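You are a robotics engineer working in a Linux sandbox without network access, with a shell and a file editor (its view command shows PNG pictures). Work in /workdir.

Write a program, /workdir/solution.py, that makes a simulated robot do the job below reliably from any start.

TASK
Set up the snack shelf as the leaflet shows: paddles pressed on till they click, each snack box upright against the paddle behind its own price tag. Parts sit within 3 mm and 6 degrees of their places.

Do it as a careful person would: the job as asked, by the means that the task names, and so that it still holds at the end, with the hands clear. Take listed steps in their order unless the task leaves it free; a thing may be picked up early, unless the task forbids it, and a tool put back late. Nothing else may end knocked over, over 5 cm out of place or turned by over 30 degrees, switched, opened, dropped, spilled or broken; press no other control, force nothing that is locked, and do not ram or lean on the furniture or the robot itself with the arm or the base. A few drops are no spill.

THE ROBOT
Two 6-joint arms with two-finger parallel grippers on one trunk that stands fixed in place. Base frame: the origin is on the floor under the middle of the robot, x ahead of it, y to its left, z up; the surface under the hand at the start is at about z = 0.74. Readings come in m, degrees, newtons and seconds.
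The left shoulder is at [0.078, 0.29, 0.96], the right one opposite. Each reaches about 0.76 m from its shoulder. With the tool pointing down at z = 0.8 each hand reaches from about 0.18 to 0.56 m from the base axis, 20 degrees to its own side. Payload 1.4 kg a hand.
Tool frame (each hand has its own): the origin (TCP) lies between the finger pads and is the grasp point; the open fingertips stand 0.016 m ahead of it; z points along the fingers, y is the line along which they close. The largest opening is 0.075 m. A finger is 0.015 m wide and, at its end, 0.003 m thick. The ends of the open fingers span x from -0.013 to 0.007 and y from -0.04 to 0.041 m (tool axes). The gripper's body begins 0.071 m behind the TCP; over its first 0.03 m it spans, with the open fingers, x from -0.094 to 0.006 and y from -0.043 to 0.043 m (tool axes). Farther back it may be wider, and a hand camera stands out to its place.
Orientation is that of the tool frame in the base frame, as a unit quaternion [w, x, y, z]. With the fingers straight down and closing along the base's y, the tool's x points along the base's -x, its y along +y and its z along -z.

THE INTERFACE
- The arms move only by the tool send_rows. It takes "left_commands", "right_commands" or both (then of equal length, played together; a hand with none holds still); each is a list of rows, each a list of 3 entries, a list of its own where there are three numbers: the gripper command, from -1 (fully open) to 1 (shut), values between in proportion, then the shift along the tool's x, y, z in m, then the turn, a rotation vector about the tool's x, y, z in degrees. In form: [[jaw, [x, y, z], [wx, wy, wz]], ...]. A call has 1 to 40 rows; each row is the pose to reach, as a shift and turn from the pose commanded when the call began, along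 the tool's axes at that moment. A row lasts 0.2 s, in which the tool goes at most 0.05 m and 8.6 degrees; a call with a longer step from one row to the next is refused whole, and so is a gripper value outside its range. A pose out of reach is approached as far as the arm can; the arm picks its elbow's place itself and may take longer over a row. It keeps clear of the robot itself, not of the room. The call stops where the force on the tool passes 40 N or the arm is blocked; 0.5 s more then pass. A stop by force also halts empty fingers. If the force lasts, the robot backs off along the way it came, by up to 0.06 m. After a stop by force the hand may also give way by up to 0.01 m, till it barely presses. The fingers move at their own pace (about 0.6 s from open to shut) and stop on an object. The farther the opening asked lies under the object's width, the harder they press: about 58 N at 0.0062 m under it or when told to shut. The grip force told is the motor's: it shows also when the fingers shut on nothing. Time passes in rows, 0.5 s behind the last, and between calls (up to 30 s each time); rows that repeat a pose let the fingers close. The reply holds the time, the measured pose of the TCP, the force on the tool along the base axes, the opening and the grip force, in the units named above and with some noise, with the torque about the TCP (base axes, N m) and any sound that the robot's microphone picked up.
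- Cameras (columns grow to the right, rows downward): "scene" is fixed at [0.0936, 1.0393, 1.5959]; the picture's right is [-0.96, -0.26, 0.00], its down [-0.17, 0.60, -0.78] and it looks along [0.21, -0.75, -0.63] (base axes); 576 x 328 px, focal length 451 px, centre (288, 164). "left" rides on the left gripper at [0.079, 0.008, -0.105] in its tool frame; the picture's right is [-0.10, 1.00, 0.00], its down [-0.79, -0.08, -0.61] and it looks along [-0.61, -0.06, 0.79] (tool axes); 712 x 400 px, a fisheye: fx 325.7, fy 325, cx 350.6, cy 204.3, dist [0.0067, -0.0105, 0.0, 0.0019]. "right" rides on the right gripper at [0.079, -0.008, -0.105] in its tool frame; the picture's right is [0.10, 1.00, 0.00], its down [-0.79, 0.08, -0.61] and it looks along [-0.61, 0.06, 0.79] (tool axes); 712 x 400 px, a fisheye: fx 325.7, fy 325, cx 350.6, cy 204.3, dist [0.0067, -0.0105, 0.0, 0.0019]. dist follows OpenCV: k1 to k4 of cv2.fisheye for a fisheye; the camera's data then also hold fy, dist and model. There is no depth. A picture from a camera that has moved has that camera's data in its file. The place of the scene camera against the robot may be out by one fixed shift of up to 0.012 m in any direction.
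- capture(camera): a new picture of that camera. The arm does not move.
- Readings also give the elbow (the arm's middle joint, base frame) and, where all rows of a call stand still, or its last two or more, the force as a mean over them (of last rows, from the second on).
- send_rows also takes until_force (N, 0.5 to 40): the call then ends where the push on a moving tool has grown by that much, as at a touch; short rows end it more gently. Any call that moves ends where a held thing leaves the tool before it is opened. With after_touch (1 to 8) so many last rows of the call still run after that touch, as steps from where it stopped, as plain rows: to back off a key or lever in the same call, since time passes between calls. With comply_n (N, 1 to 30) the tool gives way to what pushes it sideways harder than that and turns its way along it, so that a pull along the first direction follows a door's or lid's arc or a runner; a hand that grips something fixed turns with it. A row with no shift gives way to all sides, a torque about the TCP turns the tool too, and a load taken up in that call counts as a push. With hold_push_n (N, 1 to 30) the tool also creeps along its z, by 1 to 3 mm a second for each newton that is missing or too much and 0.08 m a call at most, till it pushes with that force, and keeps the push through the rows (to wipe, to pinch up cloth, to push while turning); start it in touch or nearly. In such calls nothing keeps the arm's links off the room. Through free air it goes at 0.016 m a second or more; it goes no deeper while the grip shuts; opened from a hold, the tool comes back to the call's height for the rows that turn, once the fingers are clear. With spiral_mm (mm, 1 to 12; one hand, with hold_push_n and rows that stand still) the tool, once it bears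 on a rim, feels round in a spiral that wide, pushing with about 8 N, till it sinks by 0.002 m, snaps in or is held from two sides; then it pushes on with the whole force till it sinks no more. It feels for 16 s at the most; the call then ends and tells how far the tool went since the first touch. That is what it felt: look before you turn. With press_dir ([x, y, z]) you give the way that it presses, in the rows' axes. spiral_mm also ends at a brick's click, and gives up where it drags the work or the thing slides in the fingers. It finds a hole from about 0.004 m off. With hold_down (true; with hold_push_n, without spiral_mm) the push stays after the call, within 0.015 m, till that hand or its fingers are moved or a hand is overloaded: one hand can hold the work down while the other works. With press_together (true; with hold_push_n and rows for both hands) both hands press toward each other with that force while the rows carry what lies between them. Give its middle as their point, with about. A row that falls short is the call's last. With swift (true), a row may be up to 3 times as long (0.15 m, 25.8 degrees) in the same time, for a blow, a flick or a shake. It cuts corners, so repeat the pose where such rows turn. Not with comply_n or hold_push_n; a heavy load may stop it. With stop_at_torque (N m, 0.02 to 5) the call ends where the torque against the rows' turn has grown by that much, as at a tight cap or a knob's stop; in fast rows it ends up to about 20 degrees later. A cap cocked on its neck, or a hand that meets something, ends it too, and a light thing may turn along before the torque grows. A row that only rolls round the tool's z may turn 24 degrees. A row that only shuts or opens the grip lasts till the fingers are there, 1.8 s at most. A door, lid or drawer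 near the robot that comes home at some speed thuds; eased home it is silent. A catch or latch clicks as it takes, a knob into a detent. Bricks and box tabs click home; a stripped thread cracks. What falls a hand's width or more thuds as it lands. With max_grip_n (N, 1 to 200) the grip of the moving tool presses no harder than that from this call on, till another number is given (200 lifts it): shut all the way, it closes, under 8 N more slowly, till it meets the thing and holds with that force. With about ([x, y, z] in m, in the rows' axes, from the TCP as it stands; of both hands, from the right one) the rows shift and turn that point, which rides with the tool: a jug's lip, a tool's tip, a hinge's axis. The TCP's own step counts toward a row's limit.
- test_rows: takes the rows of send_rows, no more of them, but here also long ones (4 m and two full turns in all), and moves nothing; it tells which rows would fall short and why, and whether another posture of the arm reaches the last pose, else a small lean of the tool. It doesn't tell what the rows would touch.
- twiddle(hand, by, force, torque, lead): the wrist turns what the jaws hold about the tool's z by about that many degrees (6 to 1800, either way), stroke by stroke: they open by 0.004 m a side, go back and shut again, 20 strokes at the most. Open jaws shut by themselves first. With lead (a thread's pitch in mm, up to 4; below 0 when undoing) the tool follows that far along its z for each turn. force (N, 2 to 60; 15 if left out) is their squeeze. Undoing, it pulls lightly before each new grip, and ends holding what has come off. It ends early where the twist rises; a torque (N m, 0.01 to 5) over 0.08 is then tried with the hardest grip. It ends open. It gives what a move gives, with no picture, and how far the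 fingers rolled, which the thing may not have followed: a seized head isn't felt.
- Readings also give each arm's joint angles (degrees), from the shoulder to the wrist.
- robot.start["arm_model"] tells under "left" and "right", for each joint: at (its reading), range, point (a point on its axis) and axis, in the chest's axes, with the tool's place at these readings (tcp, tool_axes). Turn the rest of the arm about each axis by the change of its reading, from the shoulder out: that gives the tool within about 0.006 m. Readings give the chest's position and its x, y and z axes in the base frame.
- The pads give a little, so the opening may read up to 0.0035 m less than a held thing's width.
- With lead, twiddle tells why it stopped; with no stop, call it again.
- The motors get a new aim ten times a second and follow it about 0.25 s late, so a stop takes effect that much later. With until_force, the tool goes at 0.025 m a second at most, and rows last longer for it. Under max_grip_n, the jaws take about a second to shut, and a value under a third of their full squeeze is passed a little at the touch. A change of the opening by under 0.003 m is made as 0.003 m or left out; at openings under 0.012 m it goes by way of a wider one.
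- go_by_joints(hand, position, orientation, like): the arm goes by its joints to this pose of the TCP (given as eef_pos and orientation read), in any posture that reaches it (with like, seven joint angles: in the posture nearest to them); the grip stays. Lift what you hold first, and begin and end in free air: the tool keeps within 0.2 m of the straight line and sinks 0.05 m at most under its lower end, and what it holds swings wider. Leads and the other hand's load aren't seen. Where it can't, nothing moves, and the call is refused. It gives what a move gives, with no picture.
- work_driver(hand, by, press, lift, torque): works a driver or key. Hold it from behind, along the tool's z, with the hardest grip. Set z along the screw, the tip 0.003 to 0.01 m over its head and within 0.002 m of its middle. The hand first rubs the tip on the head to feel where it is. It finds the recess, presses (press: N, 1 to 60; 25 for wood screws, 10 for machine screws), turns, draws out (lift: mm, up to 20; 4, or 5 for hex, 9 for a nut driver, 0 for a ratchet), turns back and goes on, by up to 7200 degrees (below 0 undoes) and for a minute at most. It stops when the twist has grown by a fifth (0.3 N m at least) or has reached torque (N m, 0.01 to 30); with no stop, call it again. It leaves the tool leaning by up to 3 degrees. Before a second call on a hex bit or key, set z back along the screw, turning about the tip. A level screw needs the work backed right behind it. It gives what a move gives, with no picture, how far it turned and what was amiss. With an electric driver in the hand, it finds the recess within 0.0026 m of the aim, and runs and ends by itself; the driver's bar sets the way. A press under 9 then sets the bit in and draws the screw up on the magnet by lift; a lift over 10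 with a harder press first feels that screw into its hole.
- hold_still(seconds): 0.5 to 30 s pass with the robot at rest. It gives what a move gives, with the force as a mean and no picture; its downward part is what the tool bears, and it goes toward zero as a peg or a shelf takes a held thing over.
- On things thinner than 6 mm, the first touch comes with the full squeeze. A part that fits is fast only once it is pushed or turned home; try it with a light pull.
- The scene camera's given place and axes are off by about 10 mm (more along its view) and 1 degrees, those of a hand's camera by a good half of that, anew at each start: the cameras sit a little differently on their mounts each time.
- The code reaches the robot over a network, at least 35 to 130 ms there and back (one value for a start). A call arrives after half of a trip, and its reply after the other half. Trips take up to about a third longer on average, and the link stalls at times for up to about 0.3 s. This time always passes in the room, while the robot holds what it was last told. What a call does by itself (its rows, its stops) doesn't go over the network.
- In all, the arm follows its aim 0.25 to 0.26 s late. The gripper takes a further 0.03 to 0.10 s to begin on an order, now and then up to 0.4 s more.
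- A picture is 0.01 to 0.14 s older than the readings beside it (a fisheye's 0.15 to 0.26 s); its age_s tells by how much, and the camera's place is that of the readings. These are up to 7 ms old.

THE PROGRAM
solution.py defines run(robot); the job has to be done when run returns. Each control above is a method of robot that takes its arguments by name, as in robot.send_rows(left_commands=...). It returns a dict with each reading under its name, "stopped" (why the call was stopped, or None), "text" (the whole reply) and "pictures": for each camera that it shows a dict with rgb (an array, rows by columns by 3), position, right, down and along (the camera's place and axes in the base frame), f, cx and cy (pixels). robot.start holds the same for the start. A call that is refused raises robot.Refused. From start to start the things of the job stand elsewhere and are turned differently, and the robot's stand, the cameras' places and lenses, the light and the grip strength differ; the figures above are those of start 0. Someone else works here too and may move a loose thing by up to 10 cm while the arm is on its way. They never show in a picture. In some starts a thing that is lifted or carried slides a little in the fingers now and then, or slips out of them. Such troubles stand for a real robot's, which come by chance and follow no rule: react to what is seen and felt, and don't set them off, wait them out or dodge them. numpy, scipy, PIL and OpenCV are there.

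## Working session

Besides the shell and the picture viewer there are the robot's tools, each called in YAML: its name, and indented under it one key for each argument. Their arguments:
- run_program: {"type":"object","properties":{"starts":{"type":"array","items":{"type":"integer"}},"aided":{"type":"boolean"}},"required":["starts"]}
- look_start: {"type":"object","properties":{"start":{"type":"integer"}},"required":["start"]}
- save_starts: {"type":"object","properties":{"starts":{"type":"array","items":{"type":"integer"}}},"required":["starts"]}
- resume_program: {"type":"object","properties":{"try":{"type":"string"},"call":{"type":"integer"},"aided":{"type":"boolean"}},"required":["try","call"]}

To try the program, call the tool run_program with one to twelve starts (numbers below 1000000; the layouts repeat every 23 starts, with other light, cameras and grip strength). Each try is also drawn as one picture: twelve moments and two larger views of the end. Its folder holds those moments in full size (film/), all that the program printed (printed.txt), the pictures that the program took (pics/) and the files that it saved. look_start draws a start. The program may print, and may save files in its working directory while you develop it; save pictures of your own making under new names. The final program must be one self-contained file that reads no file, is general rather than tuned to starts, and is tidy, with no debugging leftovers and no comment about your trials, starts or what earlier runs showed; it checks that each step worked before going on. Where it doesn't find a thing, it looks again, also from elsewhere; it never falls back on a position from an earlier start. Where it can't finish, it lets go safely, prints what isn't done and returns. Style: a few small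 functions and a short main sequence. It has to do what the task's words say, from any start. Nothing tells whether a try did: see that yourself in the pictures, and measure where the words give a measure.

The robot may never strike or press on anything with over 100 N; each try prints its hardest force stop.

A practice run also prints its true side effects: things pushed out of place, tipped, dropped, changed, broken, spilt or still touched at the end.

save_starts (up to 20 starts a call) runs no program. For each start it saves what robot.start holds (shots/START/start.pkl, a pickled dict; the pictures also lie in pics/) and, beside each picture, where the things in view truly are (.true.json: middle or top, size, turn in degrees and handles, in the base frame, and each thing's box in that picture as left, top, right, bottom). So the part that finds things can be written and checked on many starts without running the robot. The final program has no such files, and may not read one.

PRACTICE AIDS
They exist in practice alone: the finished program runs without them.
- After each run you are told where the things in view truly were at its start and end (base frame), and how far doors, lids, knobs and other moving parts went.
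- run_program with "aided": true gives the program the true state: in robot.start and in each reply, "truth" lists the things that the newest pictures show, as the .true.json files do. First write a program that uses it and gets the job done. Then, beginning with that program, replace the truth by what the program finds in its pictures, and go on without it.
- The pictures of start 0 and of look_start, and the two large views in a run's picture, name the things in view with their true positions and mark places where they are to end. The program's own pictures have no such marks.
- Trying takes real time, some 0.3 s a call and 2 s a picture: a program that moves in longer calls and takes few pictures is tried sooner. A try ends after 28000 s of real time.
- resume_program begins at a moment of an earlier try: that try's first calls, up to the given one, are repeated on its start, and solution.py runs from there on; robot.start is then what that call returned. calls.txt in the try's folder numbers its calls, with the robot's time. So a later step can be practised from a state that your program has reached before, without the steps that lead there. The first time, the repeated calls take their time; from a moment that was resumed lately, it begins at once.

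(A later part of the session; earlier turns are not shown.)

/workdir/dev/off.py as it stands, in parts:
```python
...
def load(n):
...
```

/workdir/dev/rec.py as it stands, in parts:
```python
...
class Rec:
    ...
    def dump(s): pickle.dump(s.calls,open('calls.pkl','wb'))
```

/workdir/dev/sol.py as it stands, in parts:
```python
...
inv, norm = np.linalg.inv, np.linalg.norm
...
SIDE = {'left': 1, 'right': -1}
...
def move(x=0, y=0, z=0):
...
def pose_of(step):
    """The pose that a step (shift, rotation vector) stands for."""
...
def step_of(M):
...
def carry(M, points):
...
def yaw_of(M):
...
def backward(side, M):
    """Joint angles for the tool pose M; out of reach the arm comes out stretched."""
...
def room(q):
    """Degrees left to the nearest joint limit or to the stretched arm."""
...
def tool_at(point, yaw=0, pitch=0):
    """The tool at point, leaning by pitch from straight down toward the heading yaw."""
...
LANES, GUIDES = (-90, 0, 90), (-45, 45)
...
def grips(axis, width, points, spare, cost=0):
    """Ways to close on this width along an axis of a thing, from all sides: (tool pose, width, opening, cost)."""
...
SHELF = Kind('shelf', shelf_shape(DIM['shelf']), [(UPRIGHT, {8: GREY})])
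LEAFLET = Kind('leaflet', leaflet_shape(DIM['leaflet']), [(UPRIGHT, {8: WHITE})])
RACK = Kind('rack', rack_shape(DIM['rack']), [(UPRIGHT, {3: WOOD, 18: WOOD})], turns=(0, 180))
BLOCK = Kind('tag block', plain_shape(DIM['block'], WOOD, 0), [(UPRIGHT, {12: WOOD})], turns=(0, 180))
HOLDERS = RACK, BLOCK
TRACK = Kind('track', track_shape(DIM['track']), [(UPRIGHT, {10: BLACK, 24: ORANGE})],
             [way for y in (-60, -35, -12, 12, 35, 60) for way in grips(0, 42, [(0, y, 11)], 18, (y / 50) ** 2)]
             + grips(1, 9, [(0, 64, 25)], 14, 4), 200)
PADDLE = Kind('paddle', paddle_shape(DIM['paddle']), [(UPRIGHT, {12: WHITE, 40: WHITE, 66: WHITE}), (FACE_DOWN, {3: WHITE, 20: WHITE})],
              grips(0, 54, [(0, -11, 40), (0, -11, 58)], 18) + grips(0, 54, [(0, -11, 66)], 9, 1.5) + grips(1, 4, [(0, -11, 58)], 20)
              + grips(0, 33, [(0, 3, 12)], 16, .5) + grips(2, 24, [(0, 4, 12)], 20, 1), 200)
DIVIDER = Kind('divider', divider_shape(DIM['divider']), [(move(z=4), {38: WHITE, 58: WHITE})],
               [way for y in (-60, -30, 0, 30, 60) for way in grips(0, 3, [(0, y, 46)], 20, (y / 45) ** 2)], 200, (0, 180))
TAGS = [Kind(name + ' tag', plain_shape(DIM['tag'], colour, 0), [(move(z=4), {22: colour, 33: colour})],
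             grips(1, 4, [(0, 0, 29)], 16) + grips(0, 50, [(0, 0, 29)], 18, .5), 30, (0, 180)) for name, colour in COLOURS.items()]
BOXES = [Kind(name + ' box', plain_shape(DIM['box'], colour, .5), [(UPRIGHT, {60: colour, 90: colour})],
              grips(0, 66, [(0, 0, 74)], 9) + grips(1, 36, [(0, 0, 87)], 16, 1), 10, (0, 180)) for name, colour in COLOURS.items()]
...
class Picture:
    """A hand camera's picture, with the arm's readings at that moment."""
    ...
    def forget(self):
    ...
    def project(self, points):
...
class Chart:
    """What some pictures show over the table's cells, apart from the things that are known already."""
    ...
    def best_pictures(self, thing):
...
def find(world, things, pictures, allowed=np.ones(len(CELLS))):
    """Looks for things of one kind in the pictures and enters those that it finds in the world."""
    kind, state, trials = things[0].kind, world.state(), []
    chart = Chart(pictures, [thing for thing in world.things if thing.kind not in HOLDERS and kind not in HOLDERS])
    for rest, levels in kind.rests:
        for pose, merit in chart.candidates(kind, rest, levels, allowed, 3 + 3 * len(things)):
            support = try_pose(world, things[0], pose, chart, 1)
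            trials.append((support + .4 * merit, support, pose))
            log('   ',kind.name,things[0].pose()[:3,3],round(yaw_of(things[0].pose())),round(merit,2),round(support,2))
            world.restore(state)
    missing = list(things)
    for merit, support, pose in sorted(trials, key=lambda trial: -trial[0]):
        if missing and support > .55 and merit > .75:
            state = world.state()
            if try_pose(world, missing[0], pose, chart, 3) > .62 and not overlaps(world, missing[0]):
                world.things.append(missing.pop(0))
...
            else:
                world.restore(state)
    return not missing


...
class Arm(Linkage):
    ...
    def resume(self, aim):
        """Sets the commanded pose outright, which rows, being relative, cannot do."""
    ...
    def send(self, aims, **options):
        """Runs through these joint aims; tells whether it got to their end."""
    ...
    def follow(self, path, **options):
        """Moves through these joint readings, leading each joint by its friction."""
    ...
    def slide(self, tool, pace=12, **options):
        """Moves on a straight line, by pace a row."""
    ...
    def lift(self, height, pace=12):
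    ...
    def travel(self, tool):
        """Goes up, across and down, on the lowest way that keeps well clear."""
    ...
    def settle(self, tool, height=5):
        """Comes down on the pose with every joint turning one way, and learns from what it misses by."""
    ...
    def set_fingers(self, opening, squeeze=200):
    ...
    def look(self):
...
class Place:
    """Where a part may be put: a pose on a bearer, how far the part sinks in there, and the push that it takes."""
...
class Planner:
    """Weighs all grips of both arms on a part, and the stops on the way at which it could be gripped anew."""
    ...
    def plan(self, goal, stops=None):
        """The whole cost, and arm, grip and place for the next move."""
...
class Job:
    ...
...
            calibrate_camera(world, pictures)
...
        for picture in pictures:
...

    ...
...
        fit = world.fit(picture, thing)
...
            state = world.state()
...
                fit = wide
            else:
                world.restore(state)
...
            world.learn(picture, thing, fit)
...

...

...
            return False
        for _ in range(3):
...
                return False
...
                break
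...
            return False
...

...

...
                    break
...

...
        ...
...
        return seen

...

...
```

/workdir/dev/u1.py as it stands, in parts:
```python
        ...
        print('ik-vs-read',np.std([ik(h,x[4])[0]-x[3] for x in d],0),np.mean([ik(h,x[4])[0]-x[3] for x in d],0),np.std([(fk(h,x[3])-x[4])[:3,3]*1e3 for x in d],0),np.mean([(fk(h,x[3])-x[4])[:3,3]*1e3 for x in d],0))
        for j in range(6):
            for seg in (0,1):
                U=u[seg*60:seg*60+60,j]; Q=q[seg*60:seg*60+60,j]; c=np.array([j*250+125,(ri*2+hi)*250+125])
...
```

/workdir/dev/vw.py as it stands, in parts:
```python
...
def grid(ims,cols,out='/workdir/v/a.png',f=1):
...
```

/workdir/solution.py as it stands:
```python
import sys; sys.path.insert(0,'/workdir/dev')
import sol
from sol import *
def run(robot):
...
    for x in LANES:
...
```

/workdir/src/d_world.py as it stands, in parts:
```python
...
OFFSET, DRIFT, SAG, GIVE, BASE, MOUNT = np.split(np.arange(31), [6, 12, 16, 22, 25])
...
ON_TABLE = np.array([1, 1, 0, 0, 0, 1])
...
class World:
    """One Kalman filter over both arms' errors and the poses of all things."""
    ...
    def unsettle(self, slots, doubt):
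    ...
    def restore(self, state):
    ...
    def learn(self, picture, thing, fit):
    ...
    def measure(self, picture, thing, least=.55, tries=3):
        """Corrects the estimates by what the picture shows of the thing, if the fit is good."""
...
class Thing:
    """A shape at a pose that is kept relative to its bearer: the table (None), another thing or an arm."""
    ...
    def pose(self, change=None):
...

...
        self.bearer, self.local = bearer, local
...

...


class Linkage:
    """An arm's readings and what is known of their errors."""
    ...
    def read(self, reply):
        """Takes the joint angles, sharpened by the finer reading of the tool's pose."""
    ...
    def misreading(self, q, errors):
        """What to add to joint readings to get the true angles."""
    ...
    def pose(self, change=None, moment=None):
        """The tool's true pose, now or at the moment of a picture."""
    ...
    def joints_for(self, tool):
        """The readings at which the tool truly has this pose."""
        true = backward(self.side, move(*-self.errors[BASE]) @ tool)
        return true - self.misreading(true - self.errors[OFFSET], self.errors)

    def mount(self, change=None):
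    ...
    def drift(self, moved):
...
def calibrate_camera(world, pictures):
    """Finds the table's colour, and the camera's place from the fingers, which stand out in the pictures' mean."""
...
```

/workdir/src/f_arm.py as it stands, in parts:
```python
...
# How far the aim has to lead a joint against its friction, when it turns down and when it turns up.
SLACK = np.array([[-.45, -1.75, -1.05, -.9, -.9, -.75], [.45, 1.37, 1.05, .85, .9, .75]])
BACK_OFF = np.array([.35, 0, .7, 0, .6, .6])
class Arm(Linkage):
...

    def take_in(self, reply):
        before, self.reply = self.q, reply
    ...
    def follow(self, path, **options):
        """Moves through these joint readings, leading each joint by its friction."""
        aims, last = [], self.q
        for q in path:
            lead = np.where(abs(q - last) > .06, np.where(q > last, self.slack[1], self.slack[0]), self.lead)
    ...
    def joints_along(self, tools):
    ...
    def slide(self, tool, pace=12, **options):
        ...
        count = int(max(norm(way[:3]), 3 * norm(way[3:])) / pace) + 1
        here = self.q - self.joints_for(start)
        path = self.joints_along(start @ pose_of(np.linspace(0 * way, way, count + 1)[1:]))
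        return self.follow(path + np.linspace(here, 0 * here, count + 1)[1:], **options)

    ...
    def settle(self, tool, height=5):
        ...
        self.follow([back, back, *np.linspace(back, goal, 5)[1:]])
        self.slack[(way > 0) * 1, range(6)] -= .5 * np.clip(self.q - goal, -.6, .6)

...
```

```bash
cd /workdir; df -h . | tail -1; python3 - <<'E'
s=open('src/d_world.py').read()
a=s.index("    def put(self, bearer"); b=s.index("class Linkage")
s=s[:a]+'''    def put(self, bearer, local, spread):
        """Starts the estimate anew."""
        self.bearer, self.local = bearer, local
        self.world.unsettle(self.slots, 0)
        self.loosen(spread)

    def loosen(self, spread):
        """Adds doubt along the bearer's axes: about the TCP when in a hand, else about the thing's own origin."""
        axes = inv(self.local) @ (np.eye(4) if isinstance(self.bearer, Linkage) else move(*self.local[:3, 3]))
        slopes = step_of(axes @ pose_of(np.eye(6) * .01) @ inv(axes)).T * 100 * spread
        self.world.doubt[np.ix_(self.slots, self.slots)] += slopes @ slopes.T


'''+s[b:]
open('src/d_world.py','w').write(s)
s=open('src/e_find.py').read()
s=s.replace(" + .1, move(*pose[:3, 3]))"," + .1)").replace("            if DEBUG: print('   ',","            log('   ',").replace("                if DEBUG is not None: world.things[-1].note=(round(merit,2),round(support,2))\n","                world.things[-1].note=(round(merit,2),round(support,2))  # DEV\n").replace("DEBUG=0\n","")
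open('src/e_find.py','w').write(s)
E
cat > src/h_job.py <<'E'


# ---------------------------------------------------------------- handling the parts

STOCK = {SHELF: 1, LEAFLET: 1, **dict.fromkeys(BOXES, 1), TRACK: 3, BLOCK: 1, **dict.fromkeys(TAGS, 1), DIVIDER: 2, RACK: 1, PADDLE: 3}
# Tool poses from which the left hand looks over its half of the table: x, y, z, heading, lean. The right mirrors them.
PARKED = (230, 450, 235, 0, 0)
VIEWS = [(265, 470, 220, 0, 0), (265, 260, 220, 0, 0), (290, 50, 220, -10, 0), (400, 20, 225, -10, 10), (490, 70, 240, -15, 22),
         (420, 240, 220, -50, 8), (390, 270, 220, 10, 6), (510, 280, 240, 0, 20), (490, 480, 240, 10, 20), (390, 500, 220, 10, 6)]
IN_HAND = np.array([1, .15, 1, .3, 1.5, .3])


class Job:
    def __init__(self, robot):
        self.world = World()
        self.arms = [Arm(robot, self.world, name) for name in SIDE]
        self.stock = {kind: [Thing(self.world, kind) for _ in range(count)] for kind, count in STOCK.items()}
        self.shelf = self.stock[SHELF][0]

    def go_to_view(self, arm, view):
        x, y, z, heading, lean = view
        arm.travel(tool_at((x, y * arm.side, z), heading * arm.side, lean))

    def look_round(self, arm, views):
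        pictures = []
        for view in views:
            self.go_to_view(arm, view)
            pictures.append(arm.look())
        self.go_to_view(arm, PARKED)
        return pictures

    def survey(self):
        """Calibrates the arms and cameras on the shelf, and finds all things."""
        world = self.world
        for arm in self.arms:
            arm.resume(arm.q)
            self.go_to_view(arm, PARKED)
        sets = [self.look_round(arm, VIEWS) for arm in self.arms]
        for pictures in sets:
            calibrate_camera(world, pictures)
        pictures = sets[0] + sets[1]
        for picture in pictures:
            picture.forget()
        if any(find(world, [self.shelf], some) for some in sets):
            left = Chart(pictures).best_pictures(self.shelf)
            for least in .85, .75, .6:
                left = [picture for picture in left if picture.arm.drift(30) or not world.measure(picture, self.shelf, least, 4).good]
            self.take_stock(pictures)

    def take_stock(self, pictures):
        for _ in range(2):
            for things in self.stock.values():
                missing = [thing for thing in things if thing not in self.world.things]
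                if missing:
                    find(self.world, missing, pictures)
        show_stock(self, pictures)

    def spot(self, picture, thing):
        """Measures a thing that may have shifted a little."""
        world, free = self.world, IN_HAND if thing.bearer in self.arms else ON_TABLE
        thing.loosen(free * (.05 if thing.bearer in world.things else .3))
        fit = world.fit(picture, thing)
        if fit.support < .85:
            state = world.state()
            thing.loosen(free * 4 + .5)
            wide = world.fit(picture, thing, 3)
            if wide.support > fit.support + .08:
                fit = wide
            else:
                world.restore(state)
        if fit.support > .55:
            world.learn(picture, thing, fit)
        note(picture, thing, fit)
        return fit.support > .55

    def watch(self, arm, *targets):
        """Takes a picture and refines the estimates by it; tells whether it shows the targets."""
        picture, tool = arm.look(), arm.pose()[:3, 3]
        others = [thing for thing in self.world.things if thing not in targets and thing.kind not in (LEAFLET, *HOLDERS)]
        for thing in sorted(others, key=lambda thing: norm(thing.pose()[:3, 3] - tool) - 150 * (thing is self.shelf))[:2]:
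            note(picture, thing, self.world.measure(picture, thing, .75, 1))
        return all([self.spot(picture, thing) for thing in targets])

    def take(self, arm, part, grip):
        """Grips the part and lifts it; tells whether it is in the hand."""
        kind = part.kind
        tool = lambda height: move(z=height) @ part.pose() @ kind.grips[grip]
        depth = carry(part.pose(), part.shape.corners)[..., 2].max() - tool(0)[2, 3] + 16
        arm.opening, arm.squeeze = kind.openings[grip], 200
        arm.travel(tool(depth + 35))
        if not self.watch(arm, part):
            return False
        for _ in range(3):
            arm.settle(tool(depth + 5))
            if not self.watch(arm, part):
                return False
            miss = step_of(inv(tool(depth + 5)) @ arm.pose())
            log('hover miss', miss)
            if abs(miss[1]) < 1.5 and norm(miss) < 4:
                break
        arm.slide(tool(0), 8)
        off = step_of(inv(arm.pose()) @ tool(0))
        arm.set_fingers(0, kind.force)
        log('grip', off, arm.gap, arm.reply[arm.name + '_gripper_force'])
        if not -4.5 < arm.gap - kind.widths[grip] < 2.5:
            arm.set_fingers(kind.openings[grip])
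            arm.lift(depth + 35)
            return False
        arm.held = part
        part.put(arm, pose_of(off * [1, 0, 1, 0, 1, 0]) @ inv(kind.grips[grip]), IN_HAND * 1.5 + .3)
        arm.lift(25, 5)
        return self.watch(arm, part)

    def miss(self, part, place):
        """How far the part's lower corners are beside their places, and how high they are above them."""
        corners = carry(place.pose(), part.shape.corners.reshape(-1, 3))
        low = corners[corners[:, 2] < corners[:, 2].min() + 1]
        off = carry(part.pose() @ inv(place.pose()), low) - low
        return norm(off[:, :2], axis=1).max(), off[:, 2].min(), off[:, 2].max()

    def lower(self, arm, place):
        """Brings the held part down into its place; tells whether it got there."""
        part = arm.held
        tool = lambda height: move(z=height) @ place.pose() @ inv(part.local)
        targets = [part] + [place.bearer] * (place.bearer is not None)
        arm.travel(tool(place.depth + 30))
        self.watch(arm, *targets)
        for attempt in range(12):
            for close in range(4):
                arm.settle(tool(place.depth + 3))
                if close == 0 and attempt % 3 == 0:
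                    self.watch(arm, *targets)
                log('above', step_of(inv(place.pose()) @ part.pose()), np.array(self.miss(part, place)))
                if self.miss(part, place)[0] < (1 if place.depth else 2.5):
                    break
            arm.slide(tool(place.depth - 4), 2)
            log('plunge', step_of(inv(place.pose()) @ part.pose()), np.array(self.miss(part, place)), force(arm))
            self.watch(arm, *targets)
            log('  seen', step_of(inv(place.pose()) @ part.pose()), np.array(self.miss(part, place)))
            if self.miss(part, place)[2] < max(place.depth - 2, 1.5):
                for over in (2, 6, 12, 18, 24)[:5 if place.push else 1]:
                    arm.slide(tool(-over), 3)
                    log('home', over, step_of(inv(place.pose()) @ part.pose()), force(arm))
                self.watch(arm, *targets)
                log('  seen', step_of(inv(place.pose()) @ part.pose()), np.array(self.miss(part, place)))
                return True
        return False

    def let_go(self, arm, place):
        part, arm.held = arm.held, None
        if place.depth:
            part.put(place.bearer, place.local, [.5, .5, .3, .4, .4, .5])
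        else:
            off = step_of(inv(move(*place.pose()[:3, 3])) @ part.pose() @ inv(place.pose()) @ move(*place.pose()[:3, 3])) * ON_TABLE
            base = np.eye(4) if place.bearer is None else inv(place.bearer.pose())
            part.put(place.bearer, base @ move(*place.pose()[:3, 3]) @ pose_of(off) @ move(*-place.pose()[:3, 3]) @ place.pose(), ON_TABLE * 1.5 + .1)
        arm.follow([arm.q])
        arm.lead = arm.lead * 0
        arm.send([arm.q] * 2)
        arm.set_fingers(min(75, arm.gap + 12))
        arm.lift(carry(part.pose(), part.shape.corners)[..., 2].max() - arm.pose()[2, 3] + 35, 8)
        seen = self.watch(arm, part)
        log('released', step_of(inv(place.pose()) @ part.pose()), seen)
        return seen

    def install(self, parts, goal, stops=None):
        """Brings one of the parts to the goal; returns it, or None if that fails."""
        part = min(parts, key=lambda part: Planner(self.arms, part).plan(goal, stops)[0])
        for _ in range(4):
            cost, arm, grip, place = Planner(self.arms, part).plan(goal, stops)
            log('PLAN', part.kind.name, round(cost, 1), arm.name, part.kind.widths[grip], 'to', place.pose()[:3, 3])
            if cost == np.inf:
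                return None
            for other in self.arms:
                if other is not arm:
                    self.go_to_view(other, PARKED)
            if not self.take(arm, part, grip):
                return None
            place = Planner(self.arms, part).plan(goal, stops)[3]
            checkpoint(self, arm, place)
            if not self.lower(arm, place):
                return None
            self.let_go(arm, place)
            if norm(place.pose()[:3, 3] - goal.pose()[:3, 3]) < 1:
                return part
E
cat > dev/tail.py <<'E'


# ================================================================ DEV
import pickle, time, os
np.set_printoptions(precision=1, suppress=True, linewidth=190)
class Dev: calls=0; pic=None; fits=[]; n=0; obs=[]; f=None; truth=None
def log(*a):
    if Dev.f: print(f'[{Dev.calls}]', *[round(float(x),2) if isinstance(x,(float,np.floating)) else x for x in a], file=Dev.f, flush=True)
def force(arm): return np.array(arm.reply[arm.name+'_wrist_force']), [l for l in arm.reply['text'].split('\n') if 'sound' in l.lower() or 'click' in l]
def overlay(p,fits):
    im=cv2.resize(p.rgb,None,fx=2,fy=2,interpolation=cv2.INTER_CUBIC)
    for F in fits:
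        if hasattr(F,'matched'):
            for u,m in zip(p.project(carry(F.pose,F.edge[0])),F.matched): cv2.circle(im,tuple(np.round((u+.5)*32-8).astype(int).tolist()),16,(0,255,0) if m else (255,0,0),-1,cv2.LINE_AA,4)
    return im
def note(p,t,F):
    if not Dev.f: return
    if p is not Dev.pic: Dev.pic,Dev.fits=p,[]
    Dev.fits.append(F); cv2.imwrite(f'o{Dev.calls:04}.jpg',overlay(p,Dev.fits)[:,:,::-1],[1,80])
    log('    fit',t.kind.name,f'{F.support:.2f} n{F.amount:.0f} s{F.surprise:.1f}')
    pickle.dump((Dev.calls,t.kind.name,t.bearer is p.arm,p.arm.name,p.gap,p.arm.mount(),p.arm.table_colour,p.focal,p.centre,p.dist,F.guess,F.doubt,F.others,F.pose,F.support),open('obs.pkl','ab'))
def show_stock(job,pictures):
    if not Dev.f: return
    for k,ts in job.stock.items():
        for t in ts: log('STOCK',k.name,*((t.pose()[:3,3],round(yaw_of(t.pose())),np.array(t.note)*100) if t in job.world.things else ['MISSING']))
    for a in job.arms: log('ERR',a.errors[OFFSET],a.errors[SAG],a.errors[GIVE],a.errors[BASE],a.errors[MOUNT])
class P(pickle.Pickler):
    def persistent_id(s,o): return 'robot' if isinstance(o,Count) else ('kind',o.name) if isinstance(o,Kind) and o in STOCK else None
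def checkpoint(*state):
    if not Dev.f: return
    for a in state[0].arms: a.reply={k:v for k,v in a.reply.items() if k!='pictures'}
    P(open(f'c{Dev.calls:04}.pkl','wb')).dump(state); log('CHECKPOINT')
def recall(path,robot):
    class U(pickle.Unpickler):
        def persistent_load(s,i): return robot if i=='robot' else [k for k in STOCK if k.name==i[1]][0]
        def find_class(s,m,n): return globals()[n] if n in globals() and not m.startswith('numpy') else super().find_class(m,n)
    Dev.calls=int(path[-8:-4]); return U(open(path,'rb')).load()
class Count:
    def __init__(s,r): s._r,s.start,s.Refused=r,r.start,r.Refused; Dev.f=open('log.txt','w')
    def __getattr__(s,n):
        def g(**k):
            Dev.calls+=1; r=getattr(s._r,n)(**k); Dev.truth=r.get('truth') or Dev.truth
            t=[l for l in r['text'].split('\n') if not l.startswith(('left_','right_','time_s','chest')) and l.strip() and n!='capture']
            if t: log('      text',' / '.join(t)[:260])
            return r
        return g
E
cat > dev/build.py <<'E'
import glob,sys,os
src=''.join(open(f).read() for f in sorted(glob.glob('/workdir/src/[a-z]_*.py')))+open('/workdir/dev/tail.py').read()
if not os.path.exists('/workdir/dev/sol.py') or open('/workdir/dev/sol.py').read()!=src: open('/workdir/dev/sol.py','w').write(src)
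if __name__=='__main__': open('/workdir/solution.py','w').write("import sys; sys.path.insert(0,'/workdir/dev')\nimport sol\nfrom sol import *\n"+open(sys.argv[1]).read())
E
cat > dev/x1.py <<'E'
def run(robot):
    job=Job(Count(robot)); job.survey(); checkpoint(job); sh=job.shelf
    tracks=list(job.stock[TRACK]); paddles=list(job.stock[PADDLE]); done=[]
    for x in LANES:
        t=job.install(tracks,Place(sh,move(x,5,12.5),8))
        if not t: return
        tracks.remove(t); done.append(t)
    t=job.install(paddles,Place(done[1],move(0,61,13.5),16,25))
E
cd dev; python3 build.py x1.py; python3 -c "
from off import *
for v in VIEWS+[PARKED]: q=backward(1,tool_at(v[:3],*v[3:])); print(q,round(room(q)))"
```

```text
/dev/vda        252G  2.7G   79G   4% /
[-34.3   6.6 102.2  71.2  90.  -34.3] 12
[  9.1  -4.1 113.1  71.   90.    9.1] 12
[43.3 23.1 81.3 75.6 90.  33.3] 7
[38.6 41.5 50.4 79.3 94.8 28.2] 4
[28.7 41.6 47.9 69.1 95.1 12.8] 14
[ 11.5  22.4  81.4  70.   85.  -38.3] 13
[ 4.1 17.  88.7 68.4 91.5 14. ] 15
[ 2.6 32.1 63.2 64.7 90.9  2.5] 18
[-23.1  37.1  55.2  68.3  85.5 -12.4] 15
[-29.9  29.9  70.5  73.9  88.  -19.8] 9
[-35.   -2.3 108.   74.3  90.  -35. ] 9
```

run_program:
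  starts: [1]

```text
start 1: the program crashed; ended at 7 s after 6 calls; force stops 0; side effects: none; picture: runs/011_start1/film.png
truly, at the start (base frame, m): spare snack shelf middle [0.52, 0.057, 0.775], turned -89.0 degrees; lane divider middle [0.485, -0.143, 0.775], turned -76.0 degrees; lane divider middle [0.495, -0.186, 0.775], turned -76.0 degrees; pusher track middle [0.312, 0.31, 0.755], turned 159.0 degrees; yellow price tag middle [0.401, -0.265, 0.761], turned -74.0 degrees; yellow oat bites box middle [0.447, 0.505, 0.787], turned -98.0 degrees; pusher track middle [0.54, 0.285, 0.755], turned -105.0 degrees; red price tag middle [0.332, -0.285, 0.761], turned -74.0 degrees; red raisins box middle [0.554, 0.52, 0.787], turned 153.0 degrees; pusher track middle [0.597, 0.404, 0.755], turned -104.0 degrees; green price tag middle [0.366, -0.275, 0.761], turned -74.0 degrees; green apple chips box middle [0.331, -0.382, 0.787], turned -155.0 degrees; pusher paddle middle [0.67, -0.322, 0.777], turned -59.0 degrees; pusher paddle middle [0.467, -0.309, 0.777], turned -102.0 degrees; pusher paddle middle [0.533, -0.304, 0.777], turned -85.0 degrees; tag block middle [0.366, -0.275, 0.747], turned -74.0 degrees
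truly, at the end (base frame, m): spare snack shelf middle [0.52, 0.057, 0.775], turned -89.0 degrees; lane divider middle [0.485, -0.143, 0.775], turned -76.0 degrees; lane divider middle [0.495, -0.186, 0.775], turned -76.0 degrees; pusher track middle [0.312, 0.31, 0.755], turned 159.0 degrees; yellow price tag middle [0.401, -0.265, 0.761], turned -74.0 degrees; yellow oat bites box middle [0.447, 0.505, 0.787], turned -98.0 degrees; pusher track middle [0.54, 0.285, 0.755], turned -105.0 degrees; red price tag middle [0.332, -0.285, 0.761], turned -74.0 degrees; red raisins box middle [0.554, 0.52, 0.787], turned 153.0 degrees; pusher track middle [0.597, 0.404, 0.755], turned -104.0 degrees; green price tag middle [0.366, -0.275, 0.761], turned -74.0 degrees; green apple chips box middle [0.331, -0.382, 0.787], turned -155.0 degrees; pusher paddle middle [0.67, -0.322, 0.777], turned -59.0 degrees; pusher paddle middle [0.467, -0.309, 0.777], turned -102.0 degrees; pusher paddle middle [0.533, -0.304, 0.777], turned -85.0 degrees; tag block middle [0.366, -0.275, 0.747], turned -74.0 degrees
Traceback (most recent call last):
  File "solution.py", line 5, in run
    job=Job(Count(robot)); job.survey(); checkpoint(job); sh=job.shelf
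                           ~~~~~~~~~~^^
  File "/workdir/dev/sol.py", line 1065, in survey
    sets = [self.look_round(arm, VIEWS) for arm in self.arms]
            ~~~~~~~~~~~~~~~^^^^^^^^^^^^
  File "/workdir/dev/sol.py", line 1055, in look_round
    pictures.append(arm.look())
                    ~~~~~~~~^^
  File "/workdir/dev/sol.py", line 929, in look
    self.take_in(self.robot.capture(camera=self.name))
    ~~~~~~~~~~~~^^^^^^^^^^^^^^^^^^^^^^^^^^^^^^^^^^^^^^
  File "/workdir/dev/sol.py", line 840, in take_in
    self.read(reply)
    ~~~~~~~~~^^^^^^^
  File "/workdir/dev/sol.py", line 615, in read
    tool = move(*np.array(reply[self.name + '_eef_pos']) * 1000 - [0, 0, TABLE])
                          ~~~~~^^^^^^^^^^^^^^^^^^^^^^^^
KeyError: 'left_eef_pos'
```

```bash
cd /workdir; cat runs/011_start1/log.txt; python3 - <<'E'
s=open('src/f_arm.py').read()
s=s.replace('''        self.take_in(self.robot.capture(camera=self.name))
        return Picture(self, self.reply['pictures'][self.name])''','''        return Picture(self, self.robot.capture(camera=self.name)['pictures'][self.name])''')
open('src/f_arm.py','w').write(s)
E
cd dev; python3 build.py x1.py
```

```text
[2]       text left joints allow a turn about the tool's z of: [80.0, -170.0]
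[4]       text right joints allow a turn about the tool's z of: [170.0, -80.0]
[5]       text left joints allow a turn about the tool's z of: [80.0, -160.0]
```

run_program:
  starts: [1]

```text
start 1: the program ran to its end; ended at 255 s after 158 calls; force stops 0; side effects: snack track1 is still touched; picture: runs/012_start1/film.png
truly, at the start (base frame, m): spare snack shelf middle [0.52, 0.057, 0.775], turned -89.0 degrees; lane divider middle [0.485, -0.143, 0.775], turned -76.0 degrees; lane divider middle [0.495, -0.186, 0.775], turned -76.0 degrees; pusher track middle [0.312, 0.31, 0.755], turned 159.0 degrees; yellow price tag middle [0.401, -0.265, 0.761], turned -74.0 degrees; yellow oat bites box middle [0.447, 0.505, 0.787], turned -98.0 degrees; pusher track middle [0.54, 0.285, 0.755], turned -105.0 degrees; red price tag middle [0.332, -0.285, 0.761], turned -74.0 degrees; red raisins box middle [0.554, 0.52, 0.787], turned 153.0 degrees; pusher track middle [0.597, 0.404, 0.755], turned -104.0 degrees; green price tag middle [0.366, -0.275, 0.761], turned -74.0 degrees; green apple chips box middle [0.331, -0.382, 0.787], turned -155.0 degrees; pusher paddle middle [0.67, -0.322, 0.777], turned -59.0 degrees; pusher paddle middle [0.467, -0.309, 0.777], turned -102.0 degrees; pusher paddle middle [0.533, -0.304, 0.777], turned -85.0 degrees; tag block middle [0.366, -0.275, 0.747], turned -74.0 degrees
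truly, at the end (base frame, m): spare snack shelf middle [0.52, 0.057, 0.775], turned -89.0 degrees; lane divider middle [0.485, -0.143, 0.775], turned -76.0 degrees; lane divider middle [0.495, -0.186, 0.775], turned -76.0 degrees; pusher track middle [0.283, 0.003, 0.755], turned -60.0 degrees; yellow price tag middle [0.401, -0.265, 0.761], turned -74.0 degrees; yellow oat bites box middle [0.447, 0.505, 0.787], turned -98.0 degrees; pusher track middle [0.524, 0.147, 0.767], turned -89.0 degrees; red price tag middle [0.332, -0.285, 0.761], turned -74.0 degrees; red raisins box middle [0.554, 0.52, 0.787], turned 153.0 degrees; pusher track middle [0.525, 0.057, 0.767], turned -89.0 degrees; green price tag middle [0.366, -0.275, 0.761], turned -74.0 degrees; green apple chips box middle [0.331, -0.382, 0.787], turned -155.0 degrees; pusher paddle middle [0.67, -0.322, 0.777], turned -59.0 degrees; pusher paddle middle [0.467, -0.309, 0.777], turned -102.0 degrees; pusher paddle middle [0.533, -0.304, 0.777], turned -85.0 degrees; divider rack middle [0.49, -0.164, 0.75], turned 14.0 degrees
```

```bash
cd /workdir; sed -i "s/l.startswith(('left_','right_','time_s','chest'))/l.startswith(('left_','right_','time_s','chest','left joints allow','right joints allow'))/" dev/tail.py; grep -v "joints allow" runs/012_start1/log.txt | grep -v '^\[[0-9]*\]     [a-z]* *[a-z]* *\[' | grep -v '    fit' | cut -c1-170 | tail -n 120
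```

```text
[46] STOCK shelf [518.5  58.8   0. ] -89 [121.  90.]
[46] STOCK leaflet [667.6  69.8   0. ] -98 [99. 79.]
[46] STOCK yellow box [444.5 508.9  -0. ] 82 [121.  90.]
[46] STOCK red box [551.7 525.6  -0. ] 153 [114.  82.]
[46] STOCK green box [ 334.9 -381.1   -0. ] 25 [116.  84.]
[46] STOCK track [539.4 287.9  -0. ] -104 [129.  95.]
[46] STOCK track [595.4 408.5  -0. ] -104 [127.  94.]
[46] STOCK track [310.1 310.8  -0. ] 159 [123.  93.]
[46] STOCK tag block [ 368.  -273.7    0. ] 106 [109.  80.]
[46] STOCK yellow tag [ 402.6 -263.5    4. ] 106 [112.  80.]
[46] STOCK red tag [ 333.4 -283.2    4. ] 106 [100.  74.]
[46] STOCK green tag [ 368.4 -274.1    4. ] 106 [98. 79.]
[46] STOCK divider [ 484.9 -141.     4. ] 104 [110.  86.]
[46] STOCK divider [ 494.6 -183.8    4. ] 104 [108.  89.]
[46] STOCK rack [ 490.7 -162.5   -0. ] 104 [96. 80.]
[46] STOCK paddle [ 468.1 -307.    -0. ] -102 [122.  89.]
[46] STOCK paddle [ 533.3 -301.7   -0. ] -85 [119.  85.]
[46] STOCK paddle [ 669.9 -317.7   -0. ] -58 [115.  86.]
[46] ERR [-0.4  0.1  1.1 -0.7 -0.3  0.6] [ 0.  -0.3  0.8  1.1] [-0.5  0.  -0.  -0.1 -0.2 -0.2] [-6.9  0.2  1.8] [-2.8  2.8 -4.6 -0.1 -0.3 -0.2]
[46] ERR [-0.1  1.1  0.5 -1.9 -1.5  1. ] [-0.  -0.2  0.7  0.9] [-0.4  0.  -0.  -0.1 -0.3 -0.3] [-7.8 -2.6  0.7] [-0.2 -4.8 -3.  -0.5 -0.1  0. ]
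[46] CHECKPOINT
[46] PLAN track 7.3 left 42 to [522.2 148.9  12.3]
[51] hover miss [ 0.4  2.4 -2.7 -0.2 -0.3 -0.4]
[53] hover miss [ 1.   1.8  0.3  0.1  0.  -0.1]
[55] hover miss [ 0.2  1.7  1.3  0.2 -0.1  0. ]
[57] grip [-1.7 -0.2  0.7 -0.  -0.6  0.1] 41.2 51.3
[59] CHECKPOINT
[63] above [-1.9 -0.2  9.1 -0.3 -0.   0.1] [2.  8.6 9.6]
[64] above [-2.4 -0.5  9.2 -0.5  0.   0.1] [2.6 8.5 9.8]
[65] above [ 0.3 -0.3  6.1 -0.1 -0.2 -0. ] [0.4 5.9 6.3]
[66] plunge [-0.1 -0.7  4.6 -0.2 -0.1  0. ] [0.7 4.3 4.8] (array([-4.6,  0.9,  3.4]), [])
[67]   seen [-0.4 -0.5  4.7 -0.1 -0.2 -0.1] [0.7 4.5 5. ]
[68] home 2 [ 0.2  0.   2.4  0.  -0.2 -0.1] (array([0.4, 1.6, 1.9]), [])
[69]   seen [-0.3  0.1  2.3  0.  -0.2  0.1] [0.5 2.2 2.4]
[74] released [-0.  -0.1  0.   0.1 -0.   0.2] True
[74] PLAN track 9.5 left 42 to [523.8  58.8  12.5]
[79] hover miss [-0.7  2.5 -5.7 -0.1 -0.3  0.1]
[81] hover miss [-0.5  1.6 -2.3 -0.2 -0.2 -0.1]
[83] hover miss [ 0.   2.2 -2.2 -0.1 -0.1  0.1]
[85] grip [-1.   0.5  1.9 -0.3 -0.   0.2] 41.2 51.6
[87] CHECKPOINT
[91] above [-1.4 -2.   9.4 -0.4 -0.2 -0. ] [ 2.4  8.8 10. ]
[92] above [-1.1 -0.1 10.2 -0.3 -0.2  0. ] [ 1.2  9.7 10.7]
[93] above [-2.3 -1.2  9.2 -0.6 -0.1  0.1] [ 2.7  8.4 10. ]
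[94] above [-1.6  1.3 12.6 -0.2 -0.1  0.2] [ 2.4 12.3 12.9]
[95] plunge [-0.2 -0.6  5.6 -0.3 -0.1  0.1] [0.6 5.2 6. ] (array([0.9, 0.3, 3.9]), [])
[96]   seen [-0.2 -0.2  5.7 -0.2 -0.1 -0.1] [0.4 5.4 5.9]
[97] home 2 [-0.3  0.8  0.2  0.3 -0.  -0. ] (array([ 0.1, -0.1,  2.7]), [])
[98]   seen [-0.5  0.6  0.3  0.2 -0.1  0.1] [ 0.9 -0.1  0.6]
[103] released [-0.4  0.3  0.1  0.  -0.1  0.1] True
[103] PLAN track 15.4 left 42 to [280.   0.   0.]
[108] hover miss [-2.1 -0.4 -0.2  0.5 -0.2 -0.4]
[110] grip [ 0.9 -1.7 -0.8  0.5  0.3  0.1] 41.2 51.3
[112] CHECKPOINT
[116] above [ 0.1  0.8  2.5 -0.4  0.   0.1] [0.9 1.9 3.1]
[117] plunge [-0.1  1.4  1.6 -0.1  0.   0. ] [1.4 1.5 1.8] (array([0.9, 1. , 8.4]), [])
[118]   seen [-0.1  1.4  1.6 -0.1  0.1  0. ] [1.4 1.4 1.8]
[119] above [ 0.1  0.1  2.8 -0.4  0.2  0.2] [0.5 2.2 3.5]
[120] plunge [-0.2  0.5  1.6 -0.   0.2  0.3] [0.8 1.5 1.6] (array([ 1.5, -1.4,  7. ]), [])
[121]   seen [-0.2  0.5  1.5 -0.   0.2  0.2] [0.8 1.4 1.7]
[122] above [-0.2  0.   2.9 -0.3 -0.3 -0.1] [0.4 2.5 3.4]
[123] plunge [-1.2 -0.1  1.7 -0.1 -0.  -0.1] [1.4 1.6 1.8] (array([-2.8,  6. ,  6.6]), [])
[124]   seen [-1.2 -0.1  1.7 -0.1 -0.  -0.1] [1.4 1.6 1.8]
[126] above [ 0.3 -0.1  3.  -0.3 -0.  -0.3] [0.7 2.5 3.5]
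[127] plunge [-0.3  0.5  1.7 -0.1  0.  -0.2] [0.8 1.5 1.9] (array([-0.2,  2.3,  6.4]), [])
[128]   seen [-0.3  0.5  1.7 -0.1  0.  -0.2] [0.8 1.5 1.9]
[129] above [-0.2  2.2  2.6 -0.1 -0.1  0.1] [2.3 2.5 2.8]
[130] plunge [-0.6  2.9  1.9  0.2  0.   0.2] [3.1 1.7 2.2] (array([1., 2., 7.]), [])
[131]   seen [-0.6  2.9  1.9  0.1  0.   0.2] [3.1 1.7 2.1]
[132] above [0.2 4.6 5.9 1.  0.2 0.1] [4.6 4.4 7.5]
[133] above [ 0.9  2.9  4.9  0.3 -0.1  0.3] [3.3 4.5 5.3]
[134] above [-0.2  2.9  3.8  0.3  0.   0.4] [3.2 3.3 4.2]
[135] above [ 0.3  1.2  4.   0.2 -0.1 -0.1] [1.3 3.7 4.4]
[136] plunge [-0.6  0.8  1.8  0.2  0.1  0.1] [1.  1.5 2.2] (array([-0.2,  0.8,  7.5]), [])
[137]   seen [-0.6  0.7  1.8  0.2  0.1  0. ] [1.  1.5 2.1]
[139] above [-2.3  1.5  3.4 -0.   0.1 -0. ] [2.8 3.4 3.5]
[140] above [-0.1  1.6  2.   0.   0.2  0.1] [1.6 1.9 2.2]
[141] plunge [-0.7  1.9  2.   0.2  0.3  0.2] [2.2 1.7 2.4] (array([1.1, 0.4, 7.1]), [])
[142]   seen [-0.7  1.9  2.   0.1  0.3  0.2] [2.2 1.7 2.3]
[143] above [ 0.4  1.   3.8  0.  -0.2 -0. ] [1.1 3.7 3.9]
[144] plunge [-0.1  1.7  1.7  0.1  0.   0. ] [1.7 1.6 1.9] (array([0.2, 1. , 7.3]), [])
[145]   seen [-0.1  1.7  1.7  0.1 -0.   0. ] [1.7 1.6 1.9]
[146] above [ 0.4  1.1  3.9  0.  -0.   0.3] [1.5 3.9 3.9]
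[147] plunge [-0.1  1.1  1.8  0.1  0.1  0.4] [1.4 1.6 2. ] (array([0.9, 0.4, 7.4]), [])
[148]   seen [-0.1  1.1  1.8  0.1  0.1  0.4] [1.4 1.6 1.9]
[150] above [0.1 0.9 3.5 0.1 0.  0.1] [1.  3.4 3.6]
[151] plunge [-0.8  1.7  1.8  0.2  0.1  0.3] [2.2 1.6 2.1] (array([-0.5, -0.5,  7.9]), [])
[152]   seen [-0.8  1.6  1.8  0.1  0.1  0.3] [2.2 1.6 2. ]
[153] above [ 0.1  1.4  4.2 -0.  -0.1  0.1] [1.4 4.2 4.3]
[154] plunge [-0.7  0.7  1.7  0.   0.1  0.1] [1.1 1.6 1.8] (array([1.8, 1.1, 7.6]), [])
[155]   seen [-0.6  0.7  1.7  0.   0.1  0.1] [1.1 1.6 1.8]
[156] above [-0.2  1.6  2.9 -0.1  0.1 -0.1] [1.7 2.8 3.1]
[157] plunge [-0.6  2.3  1.9  0.1  0.2 -0.1] [2.4 1.7 2.1] (array([0.5, 2. , 7.4]), [])
[158]   seen [-0.6  2.3  1.9  0.1  0.2 -0.1] [2.4 1.7 2.1]
```

```bash
cd /workdir/dev; cat > ov.py <<'E'
import sys,glob,cv2
from vw import grid
d=glob.glob(f'/workdir/runs/{sys.argv[1]}*')[0]; cols=int(sys.argv[3]); f=float(sys.argv[4]); c=eval(sys.argv[5]) if len(sys.argv)>5 else (0,0,712,400); ims=[]
for k in eval(sys.argv[2]):
    im=cv2.imread(f'{d}/o{k:04}.jpg')[2*c[1]:2*c[3],2*c[0]:2*c[2],::-1].copy(); cv2.putText(im,str(k),(5,30),0,1,(255,0,255),2); ims.append(im)
grid(ims,cols,f=f/2)
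E
ls ../runs/012_start1/ ../runs/012_start1/pics | tr '\n' ' ' | cut -c1-900; python3 ov.py 012 "[55,61,67,96]" 2 1.3 "(60,0,650,330)"
```

```text
../runs/012_start1/: c0046.pkl c0059.pkl c0087.pkl c0112.pkl calls.txt film film.png log.txt o0049.jpg o0051.jpg o0053.jpg o0055.jpg o0059.jpg o0061.jpg o0063.jpg o0067.jpg o0069.jpg o0074.jpg o0077.jpg o0079.jpg o0081.jpg o0083.jpg o0087.jpg o0089.jpg o0091.jpg o0096.jpg o0098.jpg o0103.jpg o0106.jpg o0108.jpg o0112.jpg o0114.jpg o0116.jpg o0118.jpg o0121.jpg o0124.jpg o0126.jpg o0128.jpg o0131.jpg o0137.jpg o0139.jpg o0142.jpg o0145.jpg o0148.jpg o0150.jpg o0152.jpg o0155.jpg o0158.jpg obs.pkl pics printed.txt solution.py  ../runs/012_start1/pics: 000_left.json 000_left.png 000_right.json 000_right.png 000_scene.json 000_scene.png 007_left.json 007_left.png 009_left.json 009_left.png 012_left.json 012_left.png 014_left.json 014_left.png 016_left.json 016_left.png 019_left.json 019_left.png 021_left.json 021_left.png 023_left.json 023_left.png 026_left.json 026_left.png 028_left.json 02
```

View /workdir/v/a.png

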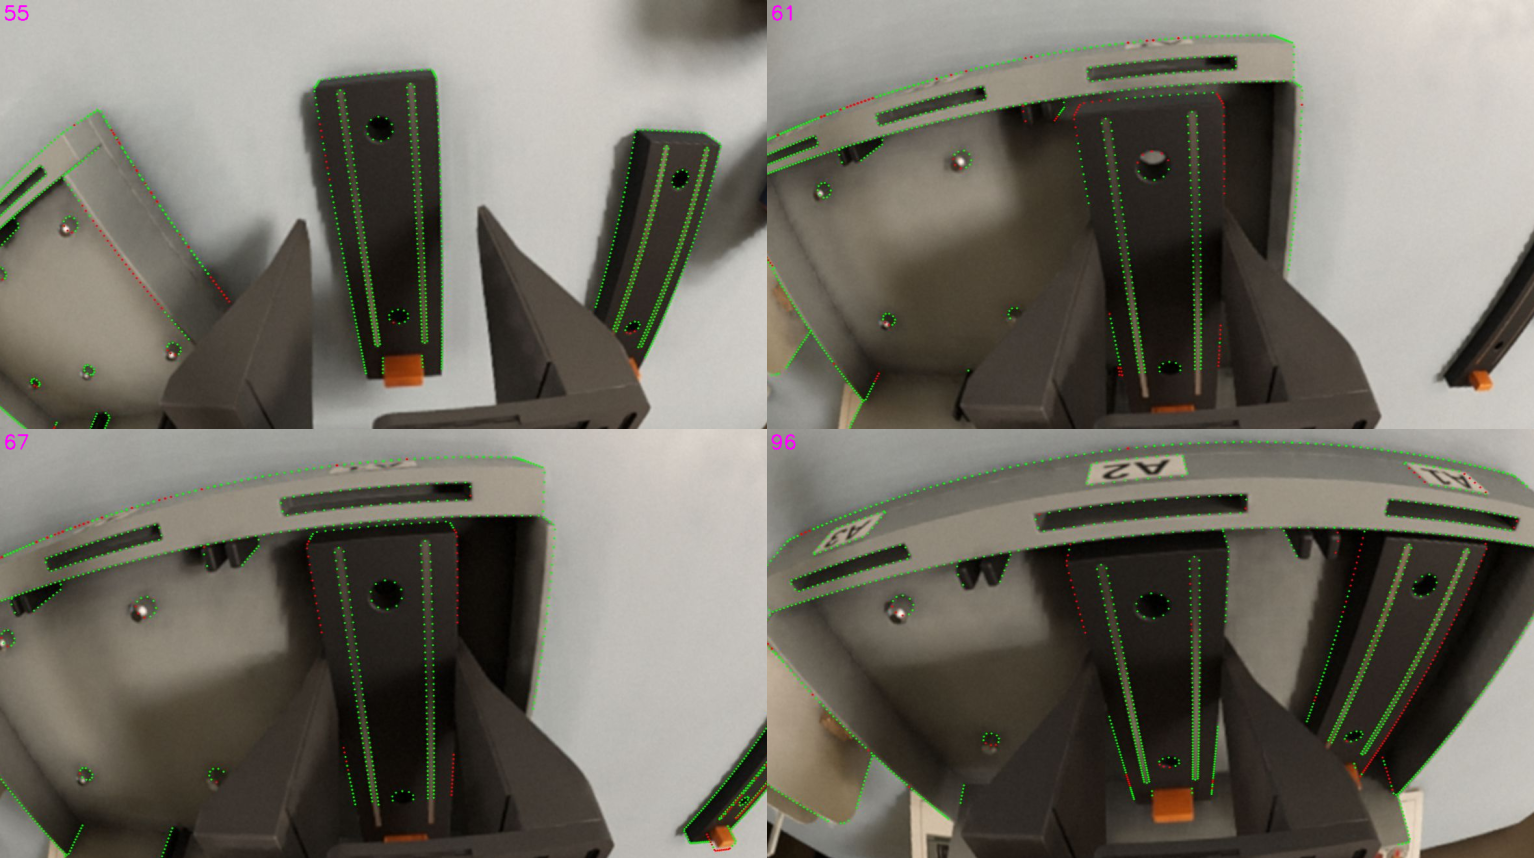

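```bash
cd /workdir; python3 - <<'E'
s=open('src/f_arm.py').read()
s=s.replace("SLACK = np.array([[-.45, -1.75, -1.05, -.9, -.9, -.75], [.45, 1.37, 1.05, .85, .9, .75]])","SLACK = np.array([[-.65, -1.7, -1.05, -1, -1.05, -.9], [.65, 1.2, 1.05, .9, 1.05, .9]])")
s=s.replace("aims, last = [], self.q\n","aims, last = [], self.angles()\n")
s=s.replace('''        here = self.q - self.joints_for(start)
        path = self.joints_along(start @ pose_of(np.linspace(0 * way, way, count + 1)[1:]))
        return self.follow(path + np.linspace(here, 0 * here, count + 1)[1:], **options)''','''        return self.follow(self.joints_along(start @ pose_of(np.linspace(0 * way, way, count + 1)[1:])), **options)''')
s=s.replace("np.clip(self.q - goal, -.6, .6)","np.clip(self.angles() - goal, -.6, .6)\n        log('   settle', (self.angles() - goal) * 10, self.slack[(way > 0) * 1, range(6)] * 10)")
s=s.replace('''    def take_in(self, reply):''','''    def angles(self):
        """The joint readings less what the links give under the motors' push."""
        return self.q + self.errors[GIVE] * np.clip(self.aim - self.q, -2, 2)

    def relax(self):
        self.lead = np.zeros(6)
        self.send([self.angles()] * 2)

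    def take_in(self, reply):''')
open('src/f_arm.py','w').write(s)
s=open('src/d_world.py').read()
s=s.replace('''        return true - self.misreading(true - self.errors[OFFSET], self.errors)''','''        rough = true - self.misreading(true - self.errors[OFFSET], self.errors)
        return true - self.misreading(rough, self.errors)''')
open('src/d_world.py','w').write(s)
s=open('src/h_job.py').read()
s=s.replace("max(place.depth - 2, 1.5)","max(place.depth - 2, 4)").replace('''        arm.follow([arm.q])
        arm.lead = arm.lead * 0
        arm.send([arm.q] * 2)
''','''        arm.relax()
''').replace("range(12):\n            for close","range(6):\n            for close")
open('src/h_job.py','w').write(s)
E
cat > dev/x2.py <<'E'
def run(robot):
    job,arm,place=recall('/workdir/runs/012_start1/c0112.pkl',Count(robot)); sh=job.shelf
    for a in job.arms: a.slack=SLACK.copy()
    t=arm.held; job.lower(arm,place); job.let_go(arm,place)
    job.install([t],Place(sh,move(90,5,12.5),8))
    tracks=sorted(job.stock[TRACK],key=lambda t:t.local[0,3]); paddles=list(job.stock[PADDLE]); done=[]
    for t in tracks:
        p=job.install(paddles,Place(t,move(0,61,13.5),16,25))
        if not p: return
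        paddles.remove(p)
E
cd dev; python3 build.py x2.py; sed -n '110,114p' ../runs/012_start1/calls.txt | cut -c1-150
```

```text
110 177.8 s send_rows
111 180.2 s send_rows
112 180.3 s capture
113 188.3 s send_rows
114 188.4 s capture
```

resume_program:
  try: "012_start1"
  call: 112

```text
start 1: the program ran to its end; ended at 276 s after 53 calls; force stops 0; side effects: snack paddle1 is still touched; picture: runs/013_start1/film.png
truly, at the start (base frame, m): spare snack shelf middle [0.52, 0.057, 0.775], turned -89.0 degrees; lane divider middle [0.485, -0.143, 0.775], turned -76.0 degrees; lane divider middle [0.495, -0.186, 0.775], turned -76.0 degrees; pusher track middle [0.312, 0.31, 0.755], turned 159.0 degrees; yellow price tag middle [0.401, -0.265, 0.761], turned -74.0 degrees; yellow oat bites box middle [0.447, 0.505, 0.787], turned -98.0 degrees; pusher track middle [0.54, 0.285, 0.755], turned -105.0 degrees; red price tag middle [0.332, -0.285, 0.761], turned -74.0 degrees; red raisins box middle [0.554, 0.52, 0.787], turned 153.0 degrees; pusher track middle [0.597, 0.404, 0.755], turned -104.0 degrees; green price tag middle [0.366, -0.275, 0.761], turned -74.0 degrees; green apple chips box middle [0.331, -0.382, 0.787], turned -155.0 degrees; pusher paddle middle [0.67, -0.322, 0.777], turned -59.0 degrees; pusher paddle middle [0.467, -0.309, 0.777], turned -102.0 degrees; pusher paddle middle [0.533, -0.304, 0.777], turned -85.0 degrees; tag block middle [0.366, -0.275, 0.747], turned -74.0 degrees
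truly, at the end (base frame, m): spare snack shelf middle [0.52, 0.057, 0.775], turned -89.0 degrees; lane divider middle [0.485, -0.143, 0.775], turned -76.0 degrees; lane divider middle [0.495, -0.186, 0.775], turned -76.0 degrees; pusher track middle [0.295, 0.061, 0.755], turned -60.0 degrees; yellow price tag middle [0.401, -0.265, 0.761], turned -74.0 degrees; pusher track middle [0.523, 0.146, 0.767], turned -90.0 degrees; red price tag middle [0.332, -0.285, 0.761], turned -74.0 degrees; red raisins box middle [0.554, 0.52, 0.787], turned 153.0 degrees; pusher track middle [0.525, 0.057, 0.767], turned -89.0 degrees; green price tag middle [0.366, -0.275, 0.761], turned -74.0 degrees; green apple chips box middle [0.331, -0.382, 0.787], turned -155.0 degrees; pusher paddle middle [0.584, 0.146, 0.818], turned -90.0 degrees; pusher paddle middle [0.467, -0.309, 0.777], turned -102.0 degrees; pusher paddle middle [0.533, -0.304, 0.777], turned -85.0 degrees; snack shelf leaflet middle [0.763, 0.053, 0.873], turned -98.0 degrees; divider rack middle [0.49, -0.164, 0.75], turned 14.0 degrees
```

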